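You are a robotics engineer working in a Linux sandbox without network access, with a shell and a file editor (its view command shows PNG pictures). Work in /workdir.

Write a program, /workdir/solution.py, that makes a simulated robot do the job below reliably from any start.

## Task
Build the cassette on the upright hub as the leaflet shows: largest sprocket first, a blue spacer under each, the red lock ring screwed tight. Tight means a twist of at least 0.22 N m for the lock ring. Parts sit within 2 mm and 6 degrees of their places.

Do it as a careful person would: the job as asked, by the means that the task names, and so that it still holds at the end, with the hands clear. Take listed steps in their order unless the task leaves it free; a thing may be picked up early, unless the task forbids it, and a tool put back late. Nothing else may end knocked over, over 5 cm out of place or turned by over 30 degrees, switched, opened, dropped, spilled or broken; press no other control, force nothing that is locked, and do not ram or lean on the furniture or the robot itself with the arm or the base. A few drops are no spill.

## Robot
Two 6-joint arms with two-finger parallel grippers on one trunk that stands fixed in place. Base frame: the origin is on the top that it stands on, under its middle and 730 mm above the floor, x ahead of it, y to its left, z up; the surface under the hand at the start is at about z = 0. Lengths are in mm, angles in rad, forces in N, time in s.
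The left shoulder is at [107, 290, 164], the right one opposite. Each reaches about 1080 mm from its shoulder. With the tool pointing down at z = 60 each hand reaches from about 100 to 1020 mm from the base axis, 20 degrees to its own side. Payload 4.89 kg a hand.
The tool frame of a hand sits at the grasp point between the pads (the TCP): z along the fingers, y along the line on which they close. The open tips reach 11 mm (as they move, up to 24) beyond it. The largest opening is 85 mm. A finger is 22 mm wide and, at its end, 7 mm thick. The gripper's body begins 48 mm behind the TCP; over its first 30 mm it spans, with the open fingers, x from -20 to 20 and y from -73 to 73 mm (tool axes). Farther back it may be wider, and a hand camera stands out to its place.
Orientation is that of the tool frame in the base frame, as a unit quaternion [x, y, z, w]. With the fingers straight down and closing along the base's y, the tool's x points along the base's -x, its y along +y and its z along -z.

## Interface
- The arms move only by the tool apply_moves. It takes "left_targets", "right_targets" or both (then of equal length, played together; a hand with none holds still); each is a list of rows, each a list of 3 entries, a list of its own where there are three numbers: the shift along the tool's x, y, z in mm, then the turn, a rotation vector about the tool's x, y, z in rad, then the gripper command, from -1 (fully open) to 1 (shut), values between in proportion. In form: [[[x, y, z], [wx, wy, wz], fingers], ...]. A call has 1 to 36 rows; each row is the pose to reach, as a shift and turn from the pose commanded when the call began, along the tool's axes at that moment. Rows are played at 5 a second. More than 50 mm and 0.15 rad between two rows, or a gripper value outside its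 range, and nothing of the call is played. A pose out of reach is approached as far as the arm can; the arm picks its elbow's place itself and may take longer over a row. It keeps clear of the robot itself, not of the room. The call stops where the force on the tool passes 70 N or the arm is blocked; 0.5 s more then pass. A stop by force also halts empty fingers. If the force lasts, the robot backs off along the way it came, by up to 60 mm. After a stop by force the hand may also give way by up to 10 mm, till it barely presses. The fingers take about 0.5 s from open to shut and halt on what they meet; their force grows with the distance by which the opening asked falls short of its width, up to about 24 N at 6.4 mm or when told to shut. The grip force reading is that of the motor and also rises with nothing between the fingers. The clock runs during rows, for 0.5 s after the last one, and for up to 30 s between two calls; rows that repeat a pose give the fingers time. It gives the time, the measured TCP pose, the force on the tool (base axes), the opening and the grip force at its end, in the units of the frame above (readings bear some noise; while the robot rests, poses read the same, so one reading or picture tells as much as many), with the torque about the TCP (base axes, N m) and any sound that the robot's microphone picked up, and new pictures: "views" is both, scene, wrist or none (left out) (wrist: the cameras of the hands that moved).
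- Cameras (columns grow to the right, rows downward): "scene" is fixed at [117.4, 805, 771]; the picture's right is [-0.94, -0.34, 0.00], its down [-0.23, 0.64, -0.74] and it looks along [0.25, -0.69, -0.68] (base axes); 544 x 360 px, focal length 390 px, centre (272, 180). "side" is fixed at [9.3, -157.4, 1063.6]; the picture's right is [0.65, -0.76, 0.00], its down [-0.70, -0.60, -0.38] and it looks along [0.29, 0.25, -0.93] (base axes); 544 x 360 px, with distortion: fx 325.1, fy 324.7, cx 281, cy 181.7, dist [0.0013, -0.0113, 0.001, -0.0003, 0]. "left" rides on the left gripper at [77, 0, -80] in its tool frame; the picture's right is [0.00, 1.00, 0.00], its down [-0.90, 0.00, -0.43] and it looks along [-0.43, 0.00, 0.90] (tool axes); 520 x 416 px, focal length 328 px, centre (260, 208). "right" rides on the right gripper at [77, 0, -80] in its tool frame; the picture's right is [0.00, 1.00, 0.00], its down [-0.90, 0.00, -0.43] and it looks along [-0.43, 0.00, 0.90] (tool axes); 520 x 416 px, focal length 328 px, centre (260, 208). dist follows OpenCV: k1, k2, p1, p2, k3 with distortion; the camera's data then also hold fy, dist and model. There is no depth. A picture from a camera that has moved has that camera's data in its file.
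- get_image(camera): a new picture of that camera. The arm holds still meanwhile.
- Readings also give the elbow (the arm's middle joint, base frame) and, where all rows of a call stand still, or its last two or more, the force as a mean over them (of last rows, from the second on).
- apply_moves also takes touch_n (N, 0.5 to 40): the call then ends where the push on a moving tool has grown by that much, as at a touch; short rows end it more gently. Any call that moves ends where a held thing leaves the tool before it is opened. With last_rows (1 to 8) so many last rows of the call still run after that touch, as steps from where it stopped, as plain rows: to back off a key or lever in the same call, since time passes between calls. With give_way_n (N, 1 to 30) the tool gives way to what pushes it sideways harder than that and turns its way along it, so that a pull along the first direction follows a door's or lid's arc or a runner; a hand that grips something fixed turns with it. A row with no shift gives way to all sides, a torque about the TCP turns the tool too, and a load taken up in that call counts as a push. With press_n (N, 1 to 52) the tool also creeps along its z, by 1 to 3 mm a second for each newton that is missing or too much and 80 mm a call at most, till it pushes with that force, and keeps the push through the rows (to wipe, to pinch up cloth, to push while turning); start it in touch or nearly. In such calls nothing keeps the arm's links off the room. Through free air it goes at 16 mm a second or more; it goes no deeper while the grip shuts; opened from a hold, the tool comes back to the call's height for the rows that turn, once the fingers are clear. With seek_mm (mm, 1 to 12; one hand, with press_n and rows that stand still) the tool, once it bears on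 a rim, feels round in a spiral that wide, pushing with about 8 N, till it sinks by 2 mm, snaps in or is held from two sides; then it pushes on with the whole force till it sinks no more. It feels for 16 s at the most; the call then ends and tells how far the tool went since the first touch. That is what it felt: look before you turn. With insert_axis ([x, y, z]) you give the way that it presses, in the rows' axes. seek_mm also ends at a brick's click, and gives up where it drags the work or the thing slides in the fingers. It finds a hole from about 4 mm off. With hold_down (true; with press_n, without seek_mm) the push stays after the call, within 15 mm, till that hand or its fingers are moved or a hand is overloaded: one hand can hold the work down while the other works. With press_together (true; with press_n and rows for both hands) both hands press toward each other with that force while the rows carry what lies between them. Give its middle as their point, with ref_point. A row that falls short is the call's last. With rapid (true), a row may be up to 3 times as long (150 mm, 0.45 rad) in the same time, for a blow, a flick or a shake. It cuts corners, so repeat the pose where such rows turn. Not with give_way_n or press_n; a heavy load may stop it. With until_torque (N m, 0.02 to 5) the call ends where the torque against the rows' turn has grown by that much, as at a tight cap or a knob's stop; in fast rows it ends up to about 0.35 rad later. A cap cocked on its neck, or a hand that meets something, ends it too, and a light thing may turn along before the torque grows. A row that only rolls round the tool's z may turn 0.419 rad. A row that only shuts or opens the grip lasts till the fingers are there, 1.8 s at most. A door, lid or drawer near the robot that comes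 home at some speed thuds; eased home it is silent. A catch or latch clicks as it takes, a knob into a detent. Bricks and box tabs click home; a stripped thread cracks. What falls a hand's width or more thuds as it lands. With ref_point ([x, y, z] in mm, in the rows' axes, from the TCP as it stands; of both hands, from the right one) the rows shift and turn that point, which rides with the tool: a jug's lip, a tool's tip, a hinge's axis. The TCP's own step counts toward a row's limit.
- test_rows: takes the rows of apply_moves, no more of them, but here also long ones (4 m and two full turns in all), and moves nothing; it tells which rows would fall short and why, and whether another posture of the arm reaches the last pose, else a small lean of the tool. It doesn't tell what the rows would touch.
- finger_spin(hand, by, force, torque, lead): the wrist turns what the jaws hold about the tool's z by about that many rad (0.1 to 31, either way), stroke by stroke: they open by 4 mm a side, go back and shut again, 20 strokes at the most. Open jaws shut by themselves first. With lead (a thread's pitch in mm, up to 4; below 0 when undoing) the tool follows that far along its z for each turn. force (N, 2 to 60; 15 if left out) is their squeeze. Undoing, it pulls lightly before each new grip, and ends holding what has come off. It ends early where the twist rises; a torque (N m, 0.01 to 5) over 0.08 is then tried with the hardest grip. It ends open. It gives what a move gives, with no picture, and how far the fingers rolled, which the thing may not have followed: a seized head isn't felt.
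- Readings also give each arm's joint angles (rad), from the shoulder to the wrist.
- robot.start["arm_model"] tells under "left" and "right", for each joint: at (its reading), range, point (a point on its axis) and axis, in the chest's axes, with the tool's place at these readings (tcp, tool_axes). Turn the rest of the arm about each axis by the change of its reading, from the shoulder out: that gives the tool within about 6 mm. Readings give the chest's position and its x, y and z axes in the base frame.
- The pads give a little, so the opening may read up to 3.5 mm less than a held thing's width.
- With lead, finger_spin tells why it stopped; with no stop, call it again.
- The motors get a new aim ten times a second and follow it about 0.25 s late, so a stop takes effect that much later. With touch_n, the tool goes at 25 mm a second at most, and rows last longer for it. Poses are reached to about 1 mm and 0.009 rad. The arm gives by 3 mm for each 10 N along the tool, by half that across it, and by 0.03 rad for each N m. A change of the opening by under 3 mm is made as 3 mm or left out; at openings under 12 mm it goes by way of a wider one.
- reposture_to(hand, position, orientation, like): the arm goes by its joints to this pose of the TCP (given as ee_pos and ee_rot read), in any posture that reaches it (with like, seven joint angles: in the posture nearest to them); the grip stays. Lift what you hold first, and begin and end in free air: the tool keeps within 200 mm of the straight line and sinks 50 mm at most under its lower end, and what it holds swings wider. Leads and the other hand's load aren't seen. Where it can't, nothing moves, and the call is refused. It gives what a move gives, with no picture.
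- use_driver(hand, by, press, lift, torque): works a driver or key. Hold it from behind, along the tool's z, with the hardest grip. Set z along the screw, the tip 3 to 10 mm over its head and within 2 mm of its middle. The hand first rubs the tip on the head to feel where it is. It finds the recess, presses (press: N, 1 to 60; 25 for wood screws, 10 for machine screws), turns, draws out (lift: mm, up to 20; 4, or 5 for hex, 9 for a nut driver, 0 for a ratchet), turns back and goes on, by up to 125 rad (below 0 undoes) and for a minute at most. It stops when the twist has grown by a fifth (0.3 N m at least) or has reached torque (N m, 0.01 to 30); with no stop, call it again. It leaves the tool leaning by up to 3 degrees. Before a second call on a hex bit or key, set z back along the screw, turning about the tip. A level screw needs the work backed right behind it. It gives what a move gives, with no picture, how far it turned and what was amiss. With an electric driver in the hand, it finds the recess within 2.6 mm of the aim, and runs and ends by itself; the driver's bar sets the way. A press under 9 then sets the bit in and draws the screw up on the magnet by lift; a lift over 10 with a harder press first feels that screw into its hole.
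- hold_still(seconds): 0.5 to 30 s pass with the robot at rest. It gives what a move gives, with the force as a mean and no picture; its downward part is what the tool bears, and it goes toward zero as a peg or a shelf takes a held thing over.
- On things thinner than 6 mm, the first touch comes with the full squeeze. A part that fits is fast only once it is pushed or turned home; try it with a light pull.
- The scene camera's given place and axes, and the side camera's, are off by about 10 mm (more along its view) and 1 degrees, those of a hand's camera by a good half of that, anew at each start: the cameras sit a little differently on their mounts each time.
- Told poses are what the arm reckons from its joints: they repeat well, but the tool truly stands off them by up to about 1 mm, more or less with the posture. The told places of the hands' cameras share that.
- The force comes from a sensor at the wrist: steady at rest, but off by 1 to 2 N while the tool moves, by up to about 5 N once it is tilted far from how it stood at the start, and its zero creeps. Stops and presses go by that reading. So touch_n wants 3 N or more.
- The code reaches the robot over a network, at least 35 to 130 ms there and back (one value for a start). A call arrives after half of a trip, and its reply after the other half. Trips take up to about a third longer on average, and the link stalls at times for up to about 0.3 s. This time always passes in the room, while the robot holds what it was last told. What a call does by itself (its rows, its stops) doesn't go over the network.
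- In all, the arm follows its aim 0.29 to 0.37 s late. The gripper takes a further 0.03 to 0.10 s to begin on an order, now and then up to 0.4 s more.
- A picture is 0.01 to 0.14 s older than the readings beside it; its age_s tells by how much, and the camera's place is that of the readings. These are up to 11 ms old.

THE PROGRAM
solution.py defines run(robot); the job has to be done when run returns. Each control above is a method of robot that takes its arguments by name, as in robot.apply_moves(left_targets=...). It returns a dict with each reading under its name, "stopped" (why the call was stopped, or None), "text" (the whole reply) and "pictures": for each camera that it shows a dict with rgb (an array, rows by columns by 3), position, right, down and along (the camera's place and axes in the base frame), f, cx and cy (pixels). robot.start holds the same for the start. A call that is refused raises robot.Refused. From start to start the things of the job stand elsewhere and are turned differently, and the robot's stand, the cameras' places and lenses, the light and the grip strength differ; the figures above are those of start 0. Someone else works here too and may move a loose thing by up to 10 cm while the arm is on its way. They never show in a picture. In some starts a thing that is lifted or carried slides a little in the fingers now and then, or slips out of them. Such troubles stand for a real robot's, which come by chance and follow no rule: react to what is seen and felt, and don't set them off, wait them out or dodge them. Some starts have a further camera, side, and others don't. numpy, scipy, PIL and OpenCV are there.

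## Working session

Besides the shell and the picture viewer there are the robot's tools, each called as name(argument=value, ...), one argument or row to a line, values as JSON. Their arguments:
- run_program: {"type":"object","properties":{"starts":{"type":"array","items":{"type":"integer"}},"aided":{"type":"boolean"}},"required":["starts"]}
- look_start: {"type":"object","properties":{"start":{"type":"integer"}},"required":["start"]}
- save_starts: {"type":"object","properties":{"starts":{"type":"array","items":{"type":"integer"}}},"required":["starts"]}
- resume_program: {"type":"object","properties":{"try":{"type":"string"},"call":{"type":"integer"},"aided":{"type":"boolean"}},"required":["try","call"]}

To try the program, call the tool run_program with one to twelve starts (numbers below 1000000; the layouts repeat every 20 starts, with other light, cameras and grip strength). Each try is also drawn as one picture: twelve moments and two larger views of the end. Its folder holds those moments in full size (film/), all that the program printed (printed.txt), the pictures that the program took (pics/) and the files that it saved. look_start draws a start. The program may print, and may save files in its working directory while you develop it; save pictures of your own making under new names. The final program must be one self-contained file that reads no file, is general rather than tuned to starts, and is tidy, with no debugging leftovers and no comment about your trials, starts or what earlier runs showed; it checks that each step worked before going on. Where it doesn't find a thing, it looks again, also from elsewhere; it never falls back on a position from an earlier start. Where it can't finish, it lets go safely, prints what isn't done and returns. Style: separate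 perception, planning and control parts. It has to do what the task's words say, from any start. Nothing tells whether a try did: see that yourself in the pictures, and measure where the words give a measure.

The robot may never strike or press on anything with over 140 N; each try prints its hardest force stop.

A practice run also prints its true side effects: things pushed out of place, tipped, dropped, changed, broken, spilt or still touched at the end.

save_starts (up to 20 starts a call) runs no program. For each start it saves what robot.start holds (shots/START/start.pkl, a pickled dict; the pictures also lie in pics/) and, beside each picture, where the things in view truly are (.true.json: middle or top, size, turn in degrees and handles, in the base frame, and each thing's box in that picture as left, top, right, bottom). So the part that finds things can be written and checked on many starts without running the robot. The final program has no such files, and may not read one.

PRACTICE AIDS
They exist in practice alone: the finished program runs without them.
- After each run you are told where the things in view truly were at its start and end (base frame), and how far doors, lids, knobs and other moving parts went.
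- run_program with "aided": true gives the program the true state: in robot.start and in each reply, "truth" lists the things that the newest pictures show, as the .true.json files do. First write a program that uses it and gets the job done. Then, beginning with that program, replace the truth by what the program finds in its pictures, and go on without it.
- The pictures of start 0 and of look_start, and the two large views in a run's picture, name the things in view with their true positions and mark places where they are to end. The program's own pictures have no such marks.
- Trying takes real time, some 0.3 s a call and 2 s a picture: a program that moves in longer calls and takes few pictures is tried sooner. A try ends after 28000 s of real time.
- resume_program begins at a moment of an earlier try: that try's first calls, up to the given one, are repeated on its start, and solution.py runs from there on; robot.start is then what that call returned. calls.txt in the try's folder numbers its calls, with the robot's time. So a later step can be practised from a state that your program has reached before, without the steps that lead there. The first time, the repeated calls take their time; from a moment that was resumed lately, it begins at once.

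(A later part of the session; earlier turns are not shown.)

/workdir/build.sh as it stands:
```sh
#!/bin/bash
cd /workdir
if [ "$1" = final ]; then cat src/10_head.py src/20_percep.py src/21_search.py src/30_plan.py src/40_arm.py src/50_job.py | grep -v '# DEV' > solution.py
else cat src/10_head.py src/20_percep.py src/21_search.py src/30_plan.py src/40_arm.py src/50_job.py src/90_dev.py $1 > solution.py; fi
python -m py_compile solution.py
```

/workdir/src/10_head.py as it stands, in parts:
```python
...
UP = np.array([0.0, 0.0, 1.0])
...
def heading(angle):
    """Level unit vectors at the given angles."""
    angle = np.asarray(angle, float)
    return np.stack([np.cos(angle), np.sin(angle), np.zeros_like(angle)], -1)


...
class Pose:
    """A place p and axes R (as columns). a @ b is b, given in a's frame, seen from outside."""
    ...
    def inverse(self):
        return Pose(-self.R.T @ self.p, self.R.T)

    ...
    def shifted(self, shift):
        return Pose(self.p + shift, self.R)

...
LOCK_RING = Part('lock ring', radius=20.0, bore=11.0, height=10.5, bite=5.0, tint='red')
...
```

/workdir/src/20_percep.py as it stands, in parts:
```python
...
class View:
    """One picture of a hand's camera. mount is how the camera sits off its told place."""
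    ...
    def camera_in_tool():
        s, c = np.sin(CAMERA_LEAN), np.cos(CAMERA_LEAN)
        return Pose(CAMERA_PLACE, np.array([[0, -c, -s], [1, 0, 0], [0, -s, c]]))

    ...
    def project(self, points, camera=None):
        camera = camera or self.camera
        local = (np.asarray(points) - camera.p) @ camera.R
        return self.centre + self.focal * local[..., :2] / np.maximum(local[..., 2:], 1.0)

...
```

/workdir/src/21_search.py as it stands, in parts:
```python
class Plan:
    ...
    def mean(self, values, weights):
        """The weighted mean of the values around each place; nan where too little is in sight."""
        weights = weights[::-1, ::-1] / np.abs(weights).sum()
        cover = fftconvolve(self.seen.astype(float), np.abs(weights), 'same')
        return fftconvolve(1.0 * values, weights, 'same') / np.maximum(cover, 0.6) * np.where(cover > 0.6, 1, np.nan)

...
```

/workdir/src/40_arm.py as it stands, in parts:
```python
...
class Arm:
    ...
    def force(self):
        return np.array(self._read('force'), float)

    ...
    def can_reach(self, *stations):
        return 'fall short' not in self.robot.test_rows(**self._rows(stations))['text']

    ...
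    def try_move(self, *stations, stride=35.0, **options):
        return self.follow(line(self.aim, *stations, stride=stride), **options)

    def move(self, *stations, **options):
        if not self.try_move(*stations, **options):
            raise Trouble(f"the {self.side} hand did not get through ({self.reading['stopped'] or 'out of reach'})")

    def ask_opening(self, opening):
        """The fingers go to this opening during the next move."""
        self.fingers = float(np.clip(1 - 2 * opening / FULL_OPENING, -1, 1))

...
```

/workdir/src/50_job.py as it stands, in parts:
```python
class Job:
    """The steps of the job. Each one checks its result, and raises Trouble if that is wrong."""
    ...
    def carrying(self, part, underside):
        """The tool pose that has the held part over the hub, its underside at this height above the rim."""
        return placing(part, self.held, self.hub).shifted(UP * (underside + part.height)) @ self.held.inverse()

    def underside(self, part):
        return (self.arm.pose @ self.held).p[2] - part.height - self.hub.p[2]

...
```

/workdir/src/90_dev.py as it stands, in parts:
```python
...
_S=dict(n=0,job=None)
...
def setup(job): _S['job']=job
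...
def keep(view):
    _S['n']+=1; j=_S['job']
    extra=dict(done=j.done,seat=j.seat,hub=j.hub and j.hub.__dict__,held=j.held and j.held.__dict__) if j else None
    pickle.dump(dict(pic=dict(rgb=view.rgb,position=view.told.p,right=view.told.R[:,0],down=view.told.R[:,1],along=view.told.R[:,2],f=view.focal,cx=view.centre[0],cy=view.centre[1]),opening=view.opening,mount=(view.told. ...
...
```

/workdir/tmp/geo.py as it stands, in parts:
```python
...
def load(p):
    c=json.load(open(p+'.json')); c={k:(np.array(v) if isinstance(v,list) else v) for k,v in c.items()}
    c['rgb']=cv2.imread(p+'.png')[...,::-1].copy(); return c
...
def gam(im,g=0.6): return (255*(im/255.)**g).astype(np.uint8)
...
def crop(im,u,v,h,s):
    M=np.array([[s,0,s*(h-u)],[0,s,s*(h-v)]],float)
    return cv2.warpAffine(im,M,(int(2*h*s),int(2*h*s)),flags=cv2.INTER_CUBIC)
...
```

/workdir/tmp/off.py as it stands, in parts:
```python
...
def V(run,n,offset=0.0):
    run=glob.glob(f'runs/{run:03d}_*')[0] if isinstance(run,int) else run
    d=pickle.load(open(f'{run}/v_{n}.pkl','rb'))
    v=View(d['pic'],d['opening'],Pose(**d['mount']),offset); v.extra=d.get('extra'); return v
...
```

```bash
cd /workdir && cat src/20_percep.py src/21_search.py; cat src/dev8.py; cat tmp/off.py
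```

```text
# ======================================================================================
# Perception
# ======================================================================================

# Mixes of the logarithms of red, green and blue. The tints don't change with light or shade.
TINTS = {'light': (1 / 3, 1 / 3, 1 / 3), 'blue': (-1, 0, 1), 'green': (-1, 1, 0), 'red': (1, -1, 0)}
GRAZING = 0.22  # The sine of the lowest angle from which a flat thing's outline still tells its pose.


def logarithm(colours):
    return np.log(colours + 8)


class View:
    """One picture of a hand's camera. mount is how the camera sits off its told place."""

    def __init__(self, picture, opening, mount=IDENTITY, offset=0.0):
        axes = np.stack([picture['right'], picture['down'], picture['along']], 1)
        self.told = Pose(np.array(picture['position'], float) - offset, Rotation.from_matrix(axes).as_matrix())
        self.tool = self.told @ self.camera_in_tool().inverse()
        self.focal = float(picture['f'])
        self.centre = np.array([picture['cx'], picture['cy']], float)
        self.opening = opening
        self.rgb = np.asarray(picture['rgb'])
        self.smooth = gaussian_filter(self.rgb.astype(np.float32), (0.6, 0.6, 0))
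        self.set_mount(mount)

    @staticmethod
    def camera_in_tool():
        s, c = np.sin(CAMERA_LEAN), np.cos(CAMERA_LEAN)
        return Pose(CAMERA_PLACE, np.array([[0, -c, -s], [1, 0, 0], [0, -s, c]]))

    def set_mount(self, mount):
        self.camera = self.told @ mount
        self.hidden = np.zeros(self.rgb.shape[:2], np.uint8)
        self._hide_fingers()

    def project(self, points, camera=None):
        camera = camera or self.camera
        local = (np.asarray(points) - camera.p) @ camera.R
        return self.centre + self.focal * local[..., :2] / np.maximum(local[..., 2:], 1.0)

    def on_level(self, pixel, z):
        """The point at height z that shows at this pixel."""
        ray = self.camera.R @ np.r_[(np.asarray(pixel) - self.centre) / self.focal, 1.0]
        return self.camera.p + ray * (z - self.camera.p[2]) / ray[2]

    def sample(self, pixels):
        """Colours at these pixels; nan outside the picture and on the hand's own fingers."""
        where = [pixels[..., 1] - 0.5, pixels[..., 0] - 0.5]
        colours = np.stack([map_coordinates(self.smooth[..., k], where, order=1, cval=np.nan) for k in range(3)], -1)
        colours[map_coordinates(self.hidden, where, order=0) > 0] = np.nan
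        return colours

    def hide(self, corners):
        """Leave out of the picture what lies behind the convex body with these corners."""
        pixels = np.round(self.project(corners) - 0.5).astype(np.int32)
        cv2.fillConvexPoly(self.hidden, cv2.convexHull(pixels), 1)

    def _hide_fingers(self):
        half, tip = self.opening / 2, tip_reach(self.opening)
        boxes = [(12, half - 0.5, half + 9, tip - 42, tip + 1), (12, half + 4, half + 16, tip - 50, tip - 6),
                 (19, min(half, 25), 78, -60, tip - 36)]
        for wide, inner, outer, back, front in boxes:
            for side in (-1, 1):
                self.hide(self.tool.apply(list(product((-wide, wide), (side * inner, side * outer), (back, front)))))


@dataclass
class Contour:
    """Edge points of a thing in its own frame, with level normals that point out of the material.

    The tint falls by at least contrast along the normal (no tint: any change will do). A wall of the given depth
    hangs below the points; where it faces the camera, its lower edge is the outline.
    With far_only, the points whose wall faces the camera are left out.
    """
    points: np.ndarray
    normals: np.ndarray
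    tint: str
    contrast: float
    wall: float = 0.0
    rounding: float = 0.0
    far_only: bool = False

    def seen_from(self, eye):
        """The points of the outline that show from the eye, and their normals."""
        sight = eye - self.points
        slope = np.arctan2(np.sum(sight * self.normals, 1), sight[:, 2])
        facing = slope > 0
        drop = np.where(facing, self.wall - self.rounding, self.rounding) + self.rounding * np.sin(slope)
        points = self.points - np.outer(drop, UP) - self.normals * (self.rounding * (1 - np.cos(slope)))[:, None]
        keep = ~(facing & self.far_only) & (eye[2] > GRAZING * np.linalg.norm(eye))
        hole = -np.sum(self.points * self.normals, 1)
        keep &= (hole < 0) | (2 * hole * np.abs(np.tan(slope)) * eye[2] ** 2 >= self.wall * eye[:2] @ eye[:2])
        return points[keep], self.normals[keep]


def circle(radius, z, tint, contrast, inward=False, count=72, **options):
    out = heading(np.arange(count) * 2 * np.pi / count)
    return Contour(out * radius + UP * z, -out if inward else out, tint, contrast, **options)


def locate_edges(view, contour, pose, reach):
    """Look up to reach pixels across the contour for its edge.

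    Returns the model points, where each was found, the normals in the picture, and whether
    each could be seen and was found.
    """
    points, normals = contour.seen_from(pose.inverse().apply(view.camera.p))
    pixels = view.project(pose.apply(points))
    along = view.project(pose.apply(points + 0.1 * np.cross(UP, normals))) - pixels
    outward = view.project(pose.apply(points + 0.1 * normals)) - pixels
    across = along[:, ::-1] * [-1, 1] / (np.linalg.norm(along, axis=1, keepdims=True) + 1e-9)
    across *= np.where(np.sum(across * outward, 1) < 0, -1, 1)[:, None]
    offsets = np.arange(-reach - 2.25, reach + 2.26, 0.25)
    colours = view.sample(pixels[:, None] + across[:, None] * offsets[:, None])
    change, offsets = colours[:, :-8] - colours[:, 8:], offsets[4:-4]
    ratio = logarithm(colours[:, :-8]) - logarithm(colours[:, 8:])
    fall = ratio @ TINTS[contour.tint] if contour.tint else np.linalg.norm(ratio, axis=2)
    visible = ~np.isnan(fall[:, len(offsets) // 2])
    here = fall[:, 5:-5]
    peak = (here >= fall[:, 4:-6]) & (here > fall[:, 6:-4]) & (here > contour.contrast)
    merit = np.sqrt(np.where(peak, here, 0)) * np.exp(-0.5 * (offsets[5:-5] / reach) ** 2)
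    row, best = np.arange(len(points))[:, None], merit.argmax(1)[:, None] + 5
    # Logarithms pull a blurred edge toward its dark side, so the plain colours give its place.
    near = best + np.arange(-5, 6)
    steepness = np.nan_to_num(np.sum(change[row, near] * change[row, best], 2))
    weight = np.maximum(steepness - 0.7 * steepness.max(1, keepdims=True), 0) + 1e-9
    shift = np.sum(weight * offsets[near], 1) / weight.sum(1)
    return points, pixels + across * shift[:, None], across, visible, visible & peak.any(1)


@dataclass
class Fit:
    """A fitted pose, and for each view and contour how many points were in sight and on an edge."""
    pose: Pose
    visible: np.ndarray
    matched: np.ndarray

    def share(self, contours=slice(None), views=slice(None)):
        return float(np.sum(self.matched[views, contours]) / max(np.sum(self.visible[views, contours]), 20))


def edge_errors(view, pose, points, pixels, across):
    """How many pixels the points lie off their edges, and the slopes of that for a nudge of model or camera."""
    local = view.camera.inverse().apply(pose.apply(points))
    depth = np.maximum(local[:, 2:], 1.0)
    errors = np.sum((view.centre + view.focal * local[:, :2] / depth - pixels) * across, 1)
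    slope = np.c_[across, -np.sum(across * local[:, :2] / depth, 1)] * view.focal / depth
    in_model = slope @ view.camera.R.T @ pose.R
    return errors, np.c_[in_model, np.cross(points, in_model), -slope, -np.cross(local, slope)]


def fit_contours(views, contours, start, freedom, reaches=(5, 3, 2, 1.5), mount=None):
    """Move a model till its contours lie on the edges in the views.

    freedom is how far each of the six coordinates (along the model's axes) may be off the start.
    With a mount, the camera's mount is fitted too, from that one on.
    """
    freedom = np.r_[freedom, np.repeat([10.0, 0.03], 3) * (mount is not None)]
    step, pose = np.zeros(12), start
    for reach in reaches:
        edges = [(view, locate_edges(view, contour, pose, reach)) for view in views for contour in contours]
        found = [(view, [column[edge[4]] for column in edge[:3]]) for view, edge in edges]
        for _ in range(5):
            errors, slopes = map(np.concatenate, zip(*(edge_errors(view, pose, *edge) for view, edge in found)))
            slopes *= freedom
            weighted = slopes.T / (1 + (errors / max(0.5, reach / 3)) ** 2)
            step -= np.linalg.solve(weighted @ slopes + np.eye(12), weighted @ errors + step)
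            pose = start.nudged((step * freedom)[:6])
            for view in views if mount is not None else ():
                view.camera = view.told @ mount.nudged((step * freedom)[6:])
    counts = [(edge[3].sum(), np.sum(edge[4] & (np.abs(edge_errors(view, pose, *edge[:3])[0]) < 0.9)))
              for view, edge in edges]
    return Fit(pose, *np.reshape(counts, (len(views), len(contours), 2)).transpose(2, 0, 1))


def plate_contour(axis):
    """The two sides of the plate that face along its x (0) or y (1) axis."""
    spread = np.arange(4 - PLATE_HALF[1 - axis], PLATE_HALF[1 - axis] - 3, 4)
    normals = np.repeat(heading([axis * np.pi / 2, (axis + 2) * np.pi / 2]), len(spread), 0)
    points = normals * PLATE_HALF[axis] + np.cross(UP, normals) * np.tile(spread, 2)[:, None]
    return Contour(points + UP * (PLATE_THICKNESS - HUB_HEIGHT), normals, 'green', 0.1, far_only=True)


PLATE = [plate_contour(0), plate_contour(1)]
FLANGE = circle(FLANGE_RADIUS, FLANGE_LEVEL, 'light', 0.12)
AXLE = circle(AXLE_RADIUS, AXLE_LEVEL, 'light', 0.12, count=48)
TIP = circle(TIP_RADIUS, TIP_LEVEL, 'light', 0.12, count=48)
RIM = circle(RIM_RADIUS, 0, 'light', 0.12, inward=True)


def sprocket_contours(teeth):
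    def outline(angle):
        phase = np.abs(wrap(angle * teeth / (2 * np.pi), 1))
        radii = pitch_radius(teeth) + np.interp(phase, np.linspace(0, 0.5, 11), TOOTH_OUTLINE)
        return heading(angle) * radii[:, None]

    angles = (np.arange(teeth)[:, None] + [0, .17, .22, .27, .32, .5, .68, .73, .78, .83]).ravel() * 2 * np.pi / teeth
    normals = np.cross(outline(angles + 0.25 / teeth) - outline(angles - 0.25 / teeth), UP)
    rim = Contour(outline(angles), normals / np.linalg.norm(normals, axis=1, keepdims=True), None, 0.08, far_only=True)
    angles = (np.arange(SPLINES)[:, None] + [-.1, 0, .1, .35, .45, .55, .65]).ravel() * 2 * np.pi / SPLINES
    radii = np.where(np.abs(wrap(angles, 2 * np.pi / SPLINES)) < NOTCH_WIDTH / 2, NOTCH_RADIUS, BORE_RADIUS)
    return [rim, Contour(heading(angles) * radii[:, None], -heading(angles), None, 0.08, far_only=True)]


def ring_contours(part, wall, rounding):
    return [circle(part.radius, 0, part.tint, 0.15, wall=wall, rounding=rounding),
            circle(part.bore, 0, part.tint, 0.15, inward=True, wall=part.height, rounding=rounding)]


CONTOURS = {SPACER: ring_contours(SPACER, 3.0, 0.65), LOCK_RING: ring_contours(LOCK_RING, 6.0, 0.4),
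            **{part: sprocket_contours(part.teeth) for part in SPROCKETS}}


class Plan:
    """A picture, redrawn as a map of the level plane at height z."""

    def __init__(self, view, z, step):
        self.step = step
        self.places = view.on_level(view.centre, z) + self.grid(320)
        self.logs = logarithm(view.sample(view.project(self.places)))
        self.seen = ~np.isnan(self.logs[..., 0])

    def grid(self, half):
        line = np.arange(-(half // self.step), half // self.step + 1) * self.step
        return np.stack(np.meshgrid(line, line, [0.0], indexing='ij'), -1)[:, :, 0]

    def tint(self, name):
        return np.nan_to_num(self.logs @ TINTS[name])

    def mean(self, values, weights):
        """The weighted mean of the values around each place; nan where too little is in sight."""
        weights = weights[::-1, ::-1] / np.abs(weights).sum()
        cover = fftconvolve(self.seen.astype(float), np.abs(weights), 'same')
        return fftconvolve(1.0 * values, weights, 'same') / np.maximum(cover, 0.6) * np.where(cover > 0.6, 1, np.nan)

    def peaks(self, score, least, count):
        """Indices of the highest separate peaks."""
        score = np.nan_to_num(score, nan=-1)
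        found = np.argwhere((score == maximum_filter(score, int(30 / self.step))) & (score > least))
        return sorted(map(tuple, found), key=lambda index: -score[index])[:count]

    def pose(self, index, yaw=0.0):
        return Pose.level(self.places[index], yaw)


def ring_guesses(plan, part):
    """Scores and poses where a ring of the part's colour stands out from what lies around it."""
    distance = np.linalg.norm(plan.grid(part.radius + 9), axis=-1)
    tint = plan.tint(part.tint)
    score = (plan.mean(tint, 1.0 * ((distance > 0.7 * part.bore) & (distance < part.radius + 1)))
             - plan.mean(tint, 1.0 * ((distance > part.radius + 3) & (distance < part.radius + 9))))
    return [(score[index], [plan.pose(index)]) for index in plan.peaks(score, 0.12, 12 if part is SPACER else 3)]


def sprocket_guesses(plan, part):
    """Scores and poses where the picture ripples round a circle as the part's teeth do, lighter or darker."""
    around = plan.grid(part.radius + 2)
    band = 1.0 * (np.abs(np.linalg.norm(around, axis=-1) - pitch_radius(part.teeth) + 0.4) < 2.2)
    wave = band * np.exp(1j * part.teeth * np.arctan2(around[..., 1], around[..., 0]))
    guesses = []
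    for tint in map(plan.tint, ('blue', 'light')):
        level = plan.mean(tint, band)
        ripple = plan.mean(tint, wave) - level * plan.mean(plan.seen, wave)
        score = np.abs(ripple) / np.sqrt(np.abs(plan.mean(tint ** 2, band) - level ** 2) + 0.03 ** 2)
        guesses += [(score[index], [plan.pose(index, np.angle(sign * ripple[index]) / part.teeth) for sign in (-1, 1)])
                    for index in plan.peaks(score, 0.25, 2)]
    return guesses


def tilted(poses, angles, count=8):
    """The poses, and each of them tipped by each of the angles in count directions."""
    return poses + [pose.nudged([0, 0, 0, *(angle * axis)]) for angle in angles for pose in poses
                    for axis in heading(np.arange(count) * 2 * np.pi / count)]


def fit_part(views, part, guesses, shift, tilt, reaches=(4, 2.5, 1.5), sure=0.85):
    """The best fit from any of the guesses. It stops at the first one that is sure."""
    best = None
    for guess in guesses:
        fit = fit_contours(views, CONTOURS[part], guess, [*shift, tilt, tilt, 0.1 if part.teeth else 0], reaches)
        if best is None or fit.share() > best.share():
            best = fit
        if best.share() > sure:
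            break
    return best


def confirm_part(views, view, part, guesses):
    """The pose of a part guessed in one view, if two or more of the views show it lying low."""
    for angles in ((), (0.25, 0.5) if part.teeth else (0.4, 0.8)):
        fits = sorted((fit_part([view], part, [guess], (5, 5, 10), 0.2) for guess in tilted(guesses, angles)),
                      key=Fit.share, reverse=True)
        depths = [Pose(view.on_level(view.project(fit.pose.p), z), fit.pose.R)
                  for z in (26, 18, 10, 34, 2) for fit in fits[:4] if fit.share() > 0.5]
        fit = fit_part(views, part, depths, (5, 5, 5), 0.2)
        if fit and fit.share() > 0.58 and np.sum(fit.matched.sum(1) > 35) > 1 and -3 < fit.pose.p[2] < 50:
            return fit.pose
    return None


def find_parts(views, parts):
    """The loose parts of these kinds, each as its kind and pose. Of two guesses at one place the better counts."""
    guesses, found, tried = [], [], []
    for view in views:
        plan = Plan(view, POST_SEAT, 1.5)
        guesses += [(score, view, part, poses) for part in parts
                    for score, poses in (sprocket_guesses if part.teeth else ring_guesses)(plan, part)]
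    for _, view, part, poses in sorted(guesses, key=lambda guess: -guess[0]):
        taken = [pose for kind, pose in found if kind.tint == part.tint and apart(pose, poses[0]) < 20]
        if not taken and sum(apart(pose, poses[0]) < 20 for pose in tried) < 4:
            tried.append(poses[0])
            pose = confirm_part(views, view, part, poses)
            if pose and not any(kind is part and apart(pose, other) < 10 for kind, other in found):
                found.append((part, pose))
    return found


def ripple(view, pose, radius, z=0.0):
    """For each colour, the mean and the ninefold ripple (as a complex number) round a circle about the pose."""
    angles = np.arange(180) * 2 * np.pi / 180
    logs = logarithm(view.sample(view.project(pose.apply(heading(angles) * radius + UP * z))))
    seen = ~np.isnan(logs[:, 0])
    waves = np.outer(angles[seen], [0, 1, 2, 3, SPLINES])
    terms = np.linalg.lstsq(np.c_[np.cos(waves), np.sin(waves)], logs[seen], rcond=None)[0]
    return terms[0], terms[4] + 1j * terms[9]


def keyed(view, part, pose):
    """A sprocket's pose, turned by whole teeth till its x axis runs through a notch of the bore."""
    mixed, wave = ripple(view, pose, (BORE_RADIUS + NOTCH_RADIUS) / 2)
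    metal, _ = ripple(view, pose, NOTCH_RADIUS + 0.7)
    phase = np.angle(wave @ (mixed - metal))
    gaps = np.arange(part.teeth) * 2 * np.pi / part.teeth
    return pose @ Pose.level([0, 0, 0], gaps[np.argmin(np.abs(wrap(SPLINES * gaps - phase)))])


def see_lying(views, part, pose):
    """The exact pose of a part that lies about at the given one. None if it isn't there."""
    view = views[-1]
    guesses = [pose] + [Pose(view.on_level(view.project(pose.p), pose.p[2] + rise), pose.R) for rise in (-7, 7)]
    fit = fit_part(views, part, guesses + tilted([pose], (0.25,))[1:], (5, 5, 3), 0.1, (8, 5, 2.5, 1.5))
    if fit.share(views=-1) < 0.6:
        return None
    if fit.pose.tilt < 0.07:
        fit = fit_part(views, part, [Pose.level(fit.pose.p, fit.pose.yaw)], (2, 2, 2), 0, (2.5, 1.5))
    return keyed(view, part, fit.pose) if part.teeth else fit.pose


def see_held(view, part, held):
    """The part's pose in the tool frame, where it was last at held. None if it doesn't show."""
    slid = [held.shifted([x, 0, z]) for z in (0, 3, -3) for x in (0, 3, -3, 6, -6)]
    turned = [held.nudged([0, 0, 0, 0, 0, yaw]) for yaw in (0.1, -0.1) if part.teeth]
    tipped = [Pose(pose.p, turn([0, angle, 0]) @ pose.R) for angle in (0.15, -0.15, 0.35, -0.35) for pose in slid[:3]]
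    fit = fit_part([view], part, [view.tool @ pose for pose in slid + turned + tipped], (3, 3, 0.3), 0.15, sure=0.78)
    return view.tool.inverse() @ fit.pose if fit.share() > 0.5 else None


def see_on_hub(view, part, hub, seat):
    """The part's pose if it hangs anywhere on the hub from its seat up, or lies askew on the top. Else None."""
    levels = [hub.shifted(UP * z) for z in np.arange(seat + part.height, part.height + 5, 2.5)]
    askew = [hub.shifted(UP * (part.height + 1) + off) for off in [0, *(6 * heading(np.arange(6) * np.pi / 3))]]
    if part.teeth:
        askew = [pose @ Pose.level([0, 0, 0], k * 2 * np.pi / 3 / part.teeth) for pose in askew for k in range(3)]
    best = None
    for guesses, shift in ((levels[:1], 0.7), (tilted(levels, (0.12,), 4), 0.7), (tilted(askew, (0.3,), 4), 4)):
        fit = fit_part([view], part, guesses, (shift, shift, 3), 0.1)
        best = fit if best is None or fit.share() > best.share() + 0.03 else best
        trace('on hub', ps(hub.inverse() @ fit.pose), 'want', round(seat + part.height, 1), fit.visible, fit.matched)  # DEV
        if best.share() > (0.45 if part is SPACER else 0.75):
            break
    return best.pose if best.share() > (0.3 if part is SPACER else 0.6) else None


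def find_hub(view):
    """The hub's pose, but for half a turn, from the outline of its green plate. None if it doesn't show."""
    plan = Plan(view, BOARD_TOP + PLATE_THICKNESS, 2.5)
    tint, guesses = plan.tint('green'), []
    for yaw in np.arange(0, np.pi, np.pi / 24):
        beyond = np.max(np.abs(plan.grid(105) @ turn(UP * yaw))[..., :2] - PLATE_HALF, -1)
        score = plan.mean(tint, 1.0 * (np.abs(beyond + 6) < 6)) - plan.mean(tint, 1.0 * (np.abs(beyond - 6) < 6))
        guesses += [(score[index], plan.pose(index, yaw)) for index in plan.peaks(score, 0.08, 1)]
    for _, guess in sorted(guesses, key=lambda item: -item[0])[:4]:
        fit = fit_contours([view], PLATE, guess.at_height(BOARD_TOP + HUB_HEIGHT), [10, 10, 4, 0, 0, 0.2], (8, 5, 3, 2))
        if min(fit.share(0), fit.share(1)) > 0.5:
            return fit.pose
    return None


def see_hub(views, hub):
    """The exact pose of the hub, which stood at the given one. None if it doesn't stand there."""
    contours, freedom = [*PLATE, AXLE, TIP, RIM], [5, 5, 0.3, 0.01, 0.01, 0.1]
    starts = [hub, fit_contours(views, PLATE, hub, [8, 8, 0, 0, 0, 0.1], (12, 8, 5)).pose]
    fit = max((fit_contours(views, contours, start, freedom) for start in starts), key=Fit.share)
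    trace('hub', ps(fit.pose), fit.visible.sum(0), fit.matched.sum(0))  # DEV
    if fit.share(slice(0, 2)) < 0.3 or np.sum(fit.matched[:, 2:4]) < 30:
        return None
    return Pose.level(fit.pose.p, fit.pose.yaw)


def fit_mount(views, hub):
    """The hub's pose and the camera's mount, from views of the bare hub, the first one from straight above."""
    def mount():
        return views[0].told.inverse() @ views[0].camera

    freedom = [10, 10, 2, 0, 0, 0.2]
    fit = fit_contours(views, PLATE, hub, freedom, (20, 12, 8, 5, 3), mount())
    fit = fit_contours(views, [*PLATE, FLANGE, AXLE, TIP, RIM], fit.pose, freedom, (4, 3, 2, 1.5, 1.5), mount())
    trace('mount', ps(fit.pose), round(fit.share(), 2), np.round(IDENTITY.step_to(mount()), 3))  # DEV
    if fit.share() < 0.4:
        return None
    gap_ahead = ripple(views[0], fit.pose, 16.8, -3)[1].mean().real > 0
    return Pose.level(fit.pose.p, fit.pose.yaw + np.pi * gap_ahead), mount()
def run(robot):
    job=Job(robot); setup(job); job.hub=Pose.level([335,95,133.5],-np.pi/2)
    for arm in job.arms.values(): arm.move(arm.aim.at_height(max(arm.aim.p[2],330)),parking(job.hub,arm.side))
    why={}
    def code(arm,*st):
        t=robot.test_rows(**arm._rows(st))['text']
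        if 'fall short' not in t: return '.'
        return 'b' if "robot's body" in t else 'o' if 'other arm' in t else 'j'
    out=open('map.txt','w')
    L,R=job.arms['left'],job.arms['right']
    for p in [(220,325),(220,415)]:
        for lean in (.2,.4,.6):
            print('left',p,lean,''.join(code(L,hand_at([350,p[1],200],np.radians(y)),hand_at([*p,44],np.radians(y),lean).nudged([0,0,-100,0,0,0]),hand_at([*p,44],np.radians(y),lean)) for y in range(-90,91,30)),file=out)
    for q in [(520,480,450),(480,620,450),(380,720,450),(450,480,620)]:
        ok=L.try_move(hand_at(q))
        for p in [(220,325),(220,415),(270,365),(270,415)]:
            print('right',q,ok,p,''.join(code(R,job.overhead(hand_at([330,200,44],np.radians(y/2))),job.overhead(hand_at([*p,44],np.radians(y))),hand_at([*p,44],np.radians(y))) for y in range(-90,181,30)),L.reading['left_elbow'],file=out)
import sys,pickle,glob,os
sys.path.insert(0,'tmp')
from geo import gam,mont,crop
for f in sorted(glob.glob('src/[123]0_*.py'))+sorted(glob.glob('src/2[1-9]_*.py')): exec(compile(open(f).read(),f,'exec'))
def ps(P): return f'{np.round(P.p,2)} yaw {np.degrees(P.yaw):.2f} tilt {np.round(np.degrees(P.R[:2,2]),2)}'
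np.set_printoptions(suppress=True,linewidth=200)
def V(run,n,offset=0.0):
    run=glob.glob(f'runs/{run:03d}_*')[0] if isinstance(run,int) else run
    d=pickle.load(open(f'{run}/v_{n}.pkl','rb'))
    v=View(d['pic'],d['opening'],Pose(**d['mount']),offset); v.extra=d.get('extra'); return v
def overlay(v,items,u=260,w=260,h=110,s=3,g=.7):
    im=np.ascontiguousarray(gam(crop(v.rgb,u,w,h,s),g))
    for C,P in items:
        for c in C:
            pts,q,n,vis,fo=locate_edges(v,c,P,1.5); uv=v.project(P.apply(pts)); e=((uv-q)*n).sum(1)
            for (a,b),vi,f,ee in zip((uv-.5-[u-h,w-h])*s,vis,fo,e):
                if vi: cv2.circle(im,(int(a*16),int(b*16)),14,(0,255,0) if f and abs(ee)<.9 else (255,0,0),-1,cv2.LINE_AA,4)
    return im
```

```bash
cd /workdir && ls runs/017_start0 | grep -v '^v_' ; tail -30 runs/017_start0/trace.txt | cut -c1-260; tail -22 runs/017_start0/calls.txt | cut -c1-200
```

```text
calls.txt
film
film.png
pics
printed.txt
solution.py
state.pkl
trace.txt
[864 #14 v119] hub [335.2, 94.9, 133.1] y-90.1 t[0.0, 0.0] [48 36 48 48 72] [48  8 48 22 35]
[864 #14 v119] on hub [-0.2, -0.1, -0.8] y0.0 t[-0.3, -1.1] want -0.4 [[72 70]] [[72 44]]
[878 #15 v121] pick 11-tooth sprocket [314.9, -40.0, 25.3] y29.0 t[0.0, 0.0] hand 70 0.0
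[882 #15 v121] grip 49.0 [-0.4  0.8 -0.4] [-0.9 -0.5  0.3]
[888 #15 v122] held [-0.8, -0.0, -17.4] y-40.9 t[-0.2, -0.3]
[888 #15 v122] hub [335.3, 94.8, 132.9] y-90.1 t[0.0, 0.1] [36 61 48 48 72] [36 43 26 41 47]
[891 #15 v123] held [-0.8, -0.1, -17.3] y-41.0 t[-0.0, -0.1]
[891 #15 v123] hub [335.3, 94.7, 132.9] y-90.1 t[0.0, 0.1] [ 84  97  96  96 144] [67 56 74 57 69]
[895 #15 v123] entry -0.6 of -0.4 [-0.4  0.   0.5] -0.03
[898 #15 v124] hub [334.9, 94.8, 132.9] y-90.0 t[-0.0, 0.0] [48 36 48 48 72] [34 12 48 18 19]
[898 #15 v124] on hub [-0.2, 0.1, 1.0] y-0.2 t[-0.1, 0.1] want 1.4 [[60 27]] [[56 27]]
[912 #16 v126] pick lock ring [465.0, 398.0, 20.6] y-0.0 t[0.0, 0.0] hand 0 0.0
[916 #16 v126] grip 40.1 [1.3 0.7 0.5] [-0.1 -0.4 -0.2]
[921 #16 v127] held [-0.1, -0.1, -17.9] y0.1 t[-0.9, 0.0]
[921 #16 v127] hub [335.0, 95.3, 133.1] y-89.8 t[0.1, -0.0] [47 62 48 48 72] [47 41 38 26 46]
[923 #16 v128] held [-0.1, -0.0, -18.0] y0.1 t[-0.7, -0.0]
[923 #16 v128] hub [335.1, 95.2, 133.6] y-89.8 t[0.0, -0.0] [ 95  98  96  96 144] [95 57 55 46 57]
[923 #16 v128] RING lined up
[926 #16 v128] stop left [335.7, 94.9, 162.3] y-10.1 t[0.8, -0.2] [1.6 0.  0.7] stopped in row 12 (left hand): the force on the tool changed by as much as was asked; the commanded pose now lies on the row's line, as far along as the tool got
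[926 #16 v128] ring down 0.3 [1.6 0.  0.7]
[929 #16 v129] hub [335.0, 95.1, 133.5] y-89.7 t[-0.0, -0.0] [48 36 48 48 72] [47  9 45 34 18]
[929 #16 v129] on hub [0.1, 0.8, 10.8] y0.0 t[-0.0, -1.6] want 7.4 [[72 57]] [[61 30]]
[929 #16 v129] on hub [0.2, 0.8, 11.8] y-0.0 t[0.3, 1.7] want 7.4 [[72 56]] [[56 43]]
[929 #16 v129] [335.8, 94.9, 145.3] y-89.7 t[1.7, -0.3]
[960 #16 v129] spin [334.9, 94.9, 161.3] y-81.6 t[-0.0, 0.3] ['clock: 959.9', 'stops so far: 1, the hardest at 70 N', 'fingers rolled: 5.131', 'strokes: 4', 'stopped: the twist at the wrist rose to the torque asked for'] [1.1 0.1 0.1] -0.01
[973 #16 v129] spin [334.8, 94.8, 161.5] y-87.9 t[-0.0, 0.5] ['clock: 972.8', 'stops so far: 1, the hardest at 70 N', 'fingers rolled: 0.0', 'strokes: 2', 'stopped: the twist at the wrist rose to the torque asked for'] [ 0.9  0.3 -0.5] -0.01
[986 #16 v129] spin [334.6, 94.7, 161.7] y-93.7 t[0.1, 0.4] ['clock: 985.5', 'stops so far: 1, the hardest at 70 N', 'fingers rolled: 0.0', 'strokes: 2', 'stopped: the twist at the wrist rose to the torque asked for'] [ 1.  -0.1  0.2] 0.0
[987 #16 v130] hub [334.3, 95.1, 133.5] y-89.8 t[0.0, 0.1] [24 72 48 48 72] [ 3 45 40 44 10]
[987 #16 v130] on hub [1.0, 0.1, 10.3] y0.0 t[-0.5, 0.7] want 7.4 [[72 57]] [[66 46]]
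[987 #16 v130] [334.4, 94.1, 143.8] y-89.8 t[0.7, 0.5]
589 911.6 s get_image
590 911.7 s test_rows
591 913.5 s apply_moves
592 915.5 s apply_moves
593 917.9 s apply_moves
594 920.6 s apply_moves
595 920.7 s get_image
596 921.9 s apply_moves
597 923.1 s apply_moves
598 923.2 s get_image
599 926.4 s apply_moves
600 927.7 s apply_moves
601 928.9 s apply_moves
602 928.9 s get_image
603 930.7 s apply_moves
604 959.9 s finger_spin
605 972.8 s finger_spin
606 985.5 s finger_spin
607 986.6 s apply_moves
608 986.7 s get_image
609 987.9 s apply_moves
610 991.3 s apply_moves
```

```bash
cd /workdir && cat > tmp/a1.py <<'E'
trace=lambda *a:None
exec(open('tmp/off.py').read())
ims=[]
for n in (124,128,129,130):
    v=V('runs/017_start0',n)
    hub=Pose(**v.extra['hub'])
    u,w=v.project(hub.p)
    ims.append(gam(crop(v.rgb,int(u),int(w),100,3),0.7))
import cv2
cv2.imwrite('tmp/o.png',np.vstack([np.hstack(ims[:2]),np.hstack(ims[2:])])[...,::-1])
E
OMP_NUM_THREADS=1 python tmp/a1.py; ls runs/017_start0/film; cat runs/017_start0/printed.txt; ls shots | head -30; cat shots/0/pics/*scene*.true.json 2>/dev/null | head -c 3000
```

```text
00_0s.png
01_27s.png
02_85s.png
03_119s.png
04_173s.png
05_222s.png
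06_319s.png
07_403s.png
08_555s.png
09_685s.png
10_895s.png
11_991s.png
Trying again: the fingers missed the spacer.
Trying again: the left hand did not get through (stopped in row 11 (left hand): the held thing left the tool; the commanded pose is now the measured one).
Trying again: the spacer is not on the hub.
Trying again: the spacer is not where it was.
0
1
10
11
12
13
14
15
16
17
18
19
2
3
4
5
6
7
8
9
{"time_s": 0.0, "things": [{"name": "cassette spacer", "centre": [220.0, 235.0, 26.0], "size": [41.0, 41.0, 3.0], "yaw": -90.0, "tilt": 0, "foot_top_z": [24.0, 27.0], "box": [304, 241, 322, 256]}, {"name": "eighteen tooth sprocket", "centre": [417.0, -40.0, 25.0], "size": [77.0, 77.0, 2.0], "yaw": -90.0, "tilt": 0, "foot_top_z": [24.0, 26.0], "box": [260, 151, 287, 168]}, {"name": "cassette spacer", "centre": [220.0, 325.0, 26.0], "size": [41.0, 41.0, 3.0], "yaw": -90.0, "tilt": 0, "foot_top_z": [24.0, 27.0], "box": [292, 271, 311, 288]}, {"name": "seventeen tooth sprocket", "centre": [213.0, -145.0, 25.0], "size": [73.0, 73.0, 2.0], "yaw": -73.0, "tilt": 0, "foot_top_z": [24.0, 26.0], "box": [337, 146, 359, 162]}, {"name": "cassette spacer", "centre": [220.0, 415.0, 26.0], "size": [41.0, 41.0, 3.0], "yaw": -90.0, "tilt": 0, "foot_top_z": [24.0, 27.0], "box": [279, 306, 299, 326]}, {"name": "sixteen tooth sprocket", "centre": [417.0, -250.0, 25.0], "size": [69.0, 69.0, 2.0], "yaw": -56.0, "tilt": 0, "foot_top_z": [24.0, 26.0]}, {"name": "cassette spacer", "centre": [315.0, 235.0, 26.0], "size": [41.0, 41.0, 3.0], "yaw": -90.0, "tilt": 0, "foot_top_z": [24.0, 27.0], "box": [266, 230, 283, 245]}, {"name": "fifteen tooth sprocket", "centre": [315.0, -145.0, 25.0], "size": [65.0, 65.0, 2.0], "yaw": -39.0, "tilt": 0, "foot_top_z": [24.0, 26.0], "box": [305, 140, 327, 154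]}, {"name": "cassette spacer", "centre": [315.0, 325.0, 26.0], "size": [41.0, 41.0, 3.0], "yaw": -90.0, "tilt": 0, "foot_top_z": [24.0, 27.0], "box": [252, 259, 270, 275]}, {"name": "fourteen tooth sprocket", "centre": [417.0, -145.0, 25.0], "size": [61.0, 61.0, 2.0], "yaw": -22.0, "tilt": 0, "foot_top_z": [24.0, 26.0], "box": [275, 134, 295, 146]}, {"name": "cassette spacer", "centre": [315.0, 415.0, 26.0], "size": [41.0, 41.0, 3.0], "yaw": -90.0, "tilt": 0, "foot_top_z": [24.0, 27.0], "box": [235, 292, 255, 311]}, {"name": "thirteen tooth sprocket", "centre": [213.0, -40.0, 25.0], "size": [57.0, 57.0, 2.0], "yaw": -5.0, "tilt": 0, "foot_top_z": [24.0, 26.0], "box": [331, 169, 352, 183]}, {"name": "cassette spacer", "centre": [410.0, 235.0, 26.0], "size": [41.0, 41.0, 3.0], "yaw": -90.0, "tilt": 0, "foot_top_z": [24.0, 27.0], "box": [230, 220, 246, 234]}, {"name": "twelve tooth sprocket", "centre": [315.0, -250.0, 25.0], "size": [53.0, 53.0, 2.0], "yaw": 12.0, "tilt": 0, "foot_top_z": [24.0, 26.0], "box": [316, 126, 333, 133]}, {"name": "cassette spacer", "centre": [410.0, 325.0, 26.0], "size": [41.0, 41.0, 3.0], "yaw": -90.0, "tilt": 0, "foot_top_z": [24.0, 27.0], "box": [213, 247, 231, 263]}, {"name": "eleven tooth sprocket", "centre": [315.0, -40.0, 25.0], "size": [49.0, 49.0, 2.0], "yaw": 29.0, "tilt": 0, "foot_top_z": [24.0, 26.0], "box": [298, 162, 315, 173]}]}
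```

View /workdir/tmp/o.png

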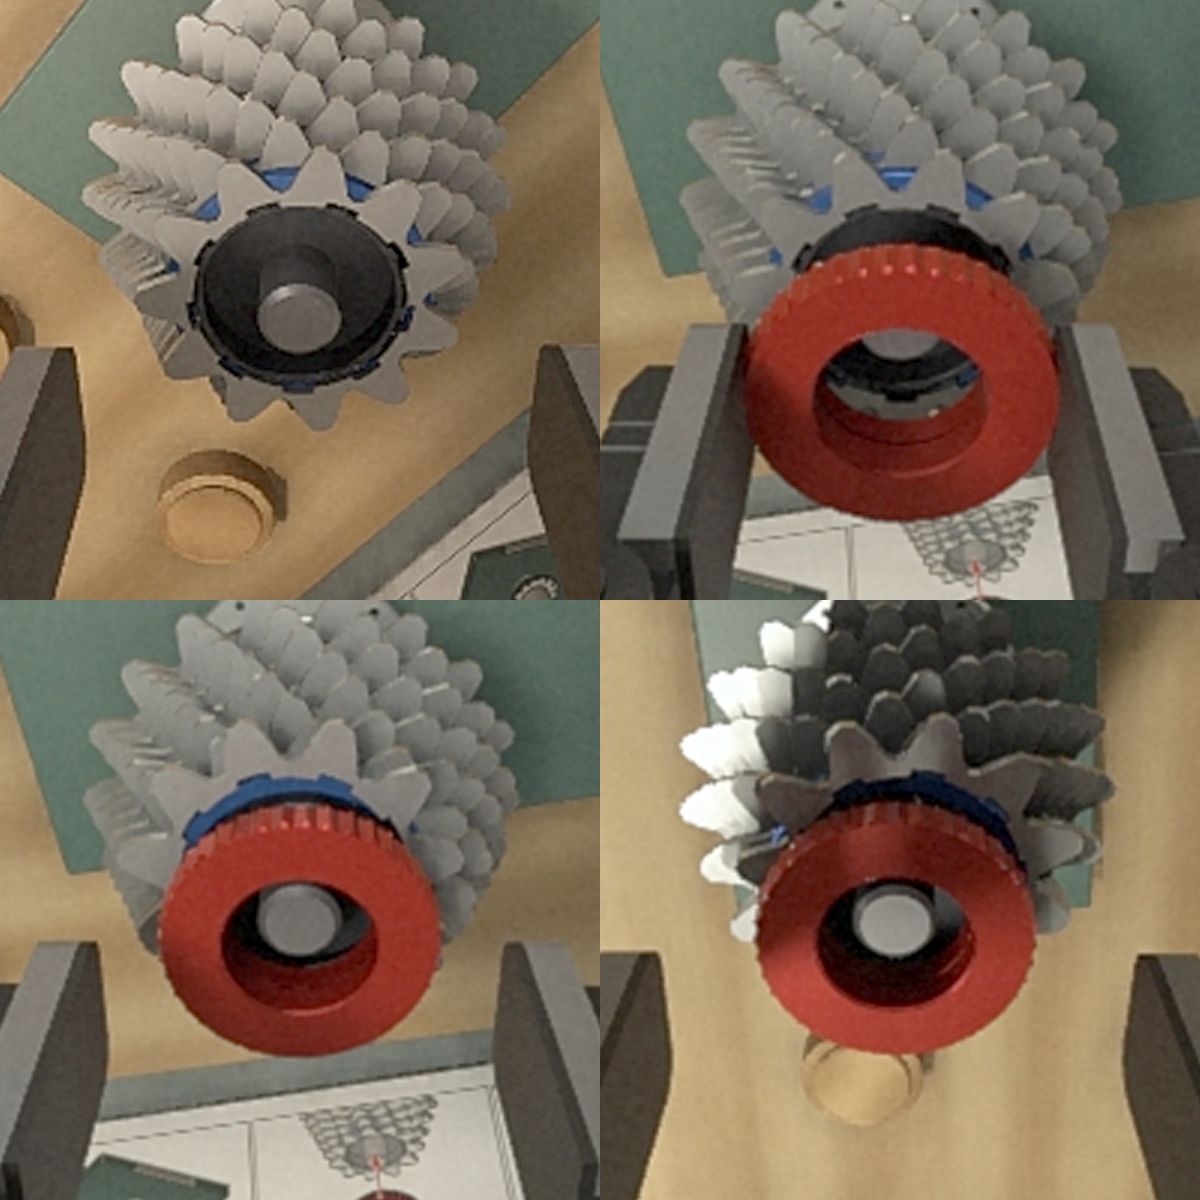

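```bash
cd /workdir && python - <<'E'
import json,glob,collections
c=collections.Counter()
for f in glob.glob('shots/*/pics/*.true.json')+glob.glob('runs/*/pics/*.true.json'):
    for t in json.load(open(f))['things']: c[t['name']]+=1
print(c)
E
ls start0 start0/pics; ls tmp | head -80
```

```text
Counter({'cassette spacer': 632, 'eighteen tooth sprocket': 80, 'seventeen tooth sprocket': 80, 'sixteen tooth sprocket': 80, 'fifteen tooth sprocket': 80, 'fourteen tooth sprocket': 80, 'twelve tooth sprocket': 80, 'eleven tooth sprocket': 80, 'thirteen tooth sprocket': 72, 'lock ring': 16})
start0:
pics

start0/pics:
000_left.json
000_left.png
000_right.json
000_right.png
000_scene.json
000_scene.png
000_side.json
000_side.png
a.png
a1.py
b.png
c.png
cal0.py
cal1.py
geo.py
hubfit.py
lib0.py
m0.npy
m1.npy
m1.py
mont.py
o.png
off.py
prof.py
scenes0.png
scenes1.png
sp.py
sp2.py
t.py
tfind.py
```

View /workdir/runs/017_start0/film.png

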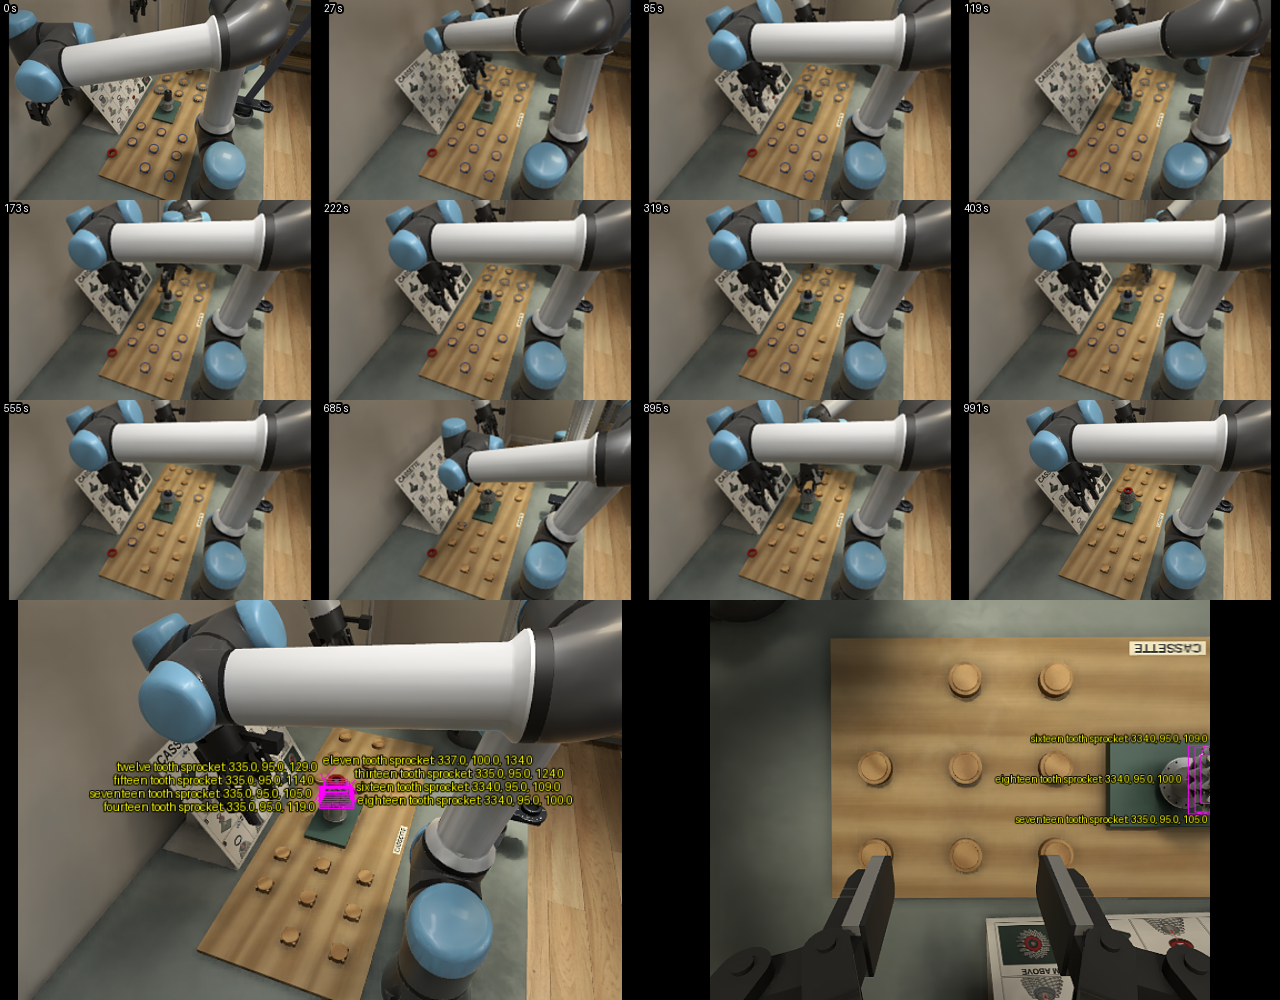

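```bash
cd /workdir && cat > tmp/mkstate.py <<'E'
# usage: mkstate.py rundir view_n  -> prints python text restoring the job state
import sys,pickle,numpy as np
run,n=sys.argv[1],sys.argv[2]
s=pickle.load(open(f'{run}/state.pkl','rb')); e=pickle.load(open(f'{run}/v_{n}.pkl','rb'))['extra']
P=lambda d:'None' if d is None else f"Pose(np.array({np.round(d['p'],3).tolist()}),Rotation.from_rotvec({np.round(__import__('scipy.spatial.transform').spatial.transform.Rotation.from_matrix(d['R']).as_rotvec(),5).tolist()}).as_matrix())"
print('def restore(robot):\n    job=Job(robot); setup(job)')
print(f"    job.hub={P(e['hub'])}; job.held={P(e['held'])}; job.seat={e['seat']}; job.done={e['done']}")
for k,a in s['arms'].items():
    print(f"    a=job.arms['{k}']; a.mount={P(a['mount'])}; a.offsets=[np.array({np.round(np.mean(a['offsets'][-20:],0),3).tolist()})]*10")
print('    return job')
print('''def cam_tool(place,target,roll_up):
    al=np.array(target,float)-place; al/=np.linalg.norm(al); dn=-np.array(roll_up,float); dn-=al*(dn@al); dn/=np.linalg.norm(dn)
    return Pose(np.array(place,float),np.stack([np.cross(dn,al),dn,al],1))@View.camera_in_tool().inverse()
def truth(r,names=('eleven','lock')):
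    return [(t['name'][:6],t['centre'],t['yaw'],t['tilt'],t.get('foot_top_z')) for t in (r.get('truth') or []) if t['name'].startswith(names)]
def short(text): return [l for l in text.split('\\n') if not l.startswith(('left','right','chest','clock','stops so','truth'))]
''')
E
python tmp/mkstate.py runs/017_start0 128 > src/st17.py
cat > src/dev9.py <<'E'
def run(robot):
    job=restore(robot); L,R=job.arms['left'],job.arms['right']; job.arm=L; L.fingers=1.0
    hub=job.hub; ring=LOCK_RING
    R.ask_opening(10)
    ok=False
    for az,roll in ((-120,[-1,0,0]),(-100,[-1,0,0]),(-100,[1,0,0]),(-70,[1,0,0])):
        place=hub.p+110*heading(np.radians(az))+UP*12
        t=cam_tool(place,hub.p-UP*45,roll)
        pre=t.shifted(UP*120+60*heading(np.radians(az)))
        print(az,roll,np.round(t.p),R.can_reach(pre,t))
        if R.can_reach(pre,t): ok=R.try_move(pre,t,stride=25); break
    print('ok',ok)
    def snap(tag):
        r=robot.get_image(camera='right'); keep(View(r['pictures']['right'],R.opening,R.mount))
        print(tag,_S['n'],'under',round(job.underside(ring),1),L.force,truth(r))
    snap('start')
    for u in (8,5,3,2,1,0,-1,-2):
        L.move(job.carrying(ring,u+3.2)); L.try_move(job.carrying(ring,u),stride=4); snap(u)
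        if L.force[2]>5: break
E
cat src/st17.py src/dev9.py > tmp/d.py; ./build.sh tmp/d.py
```

```text
(no output)
```

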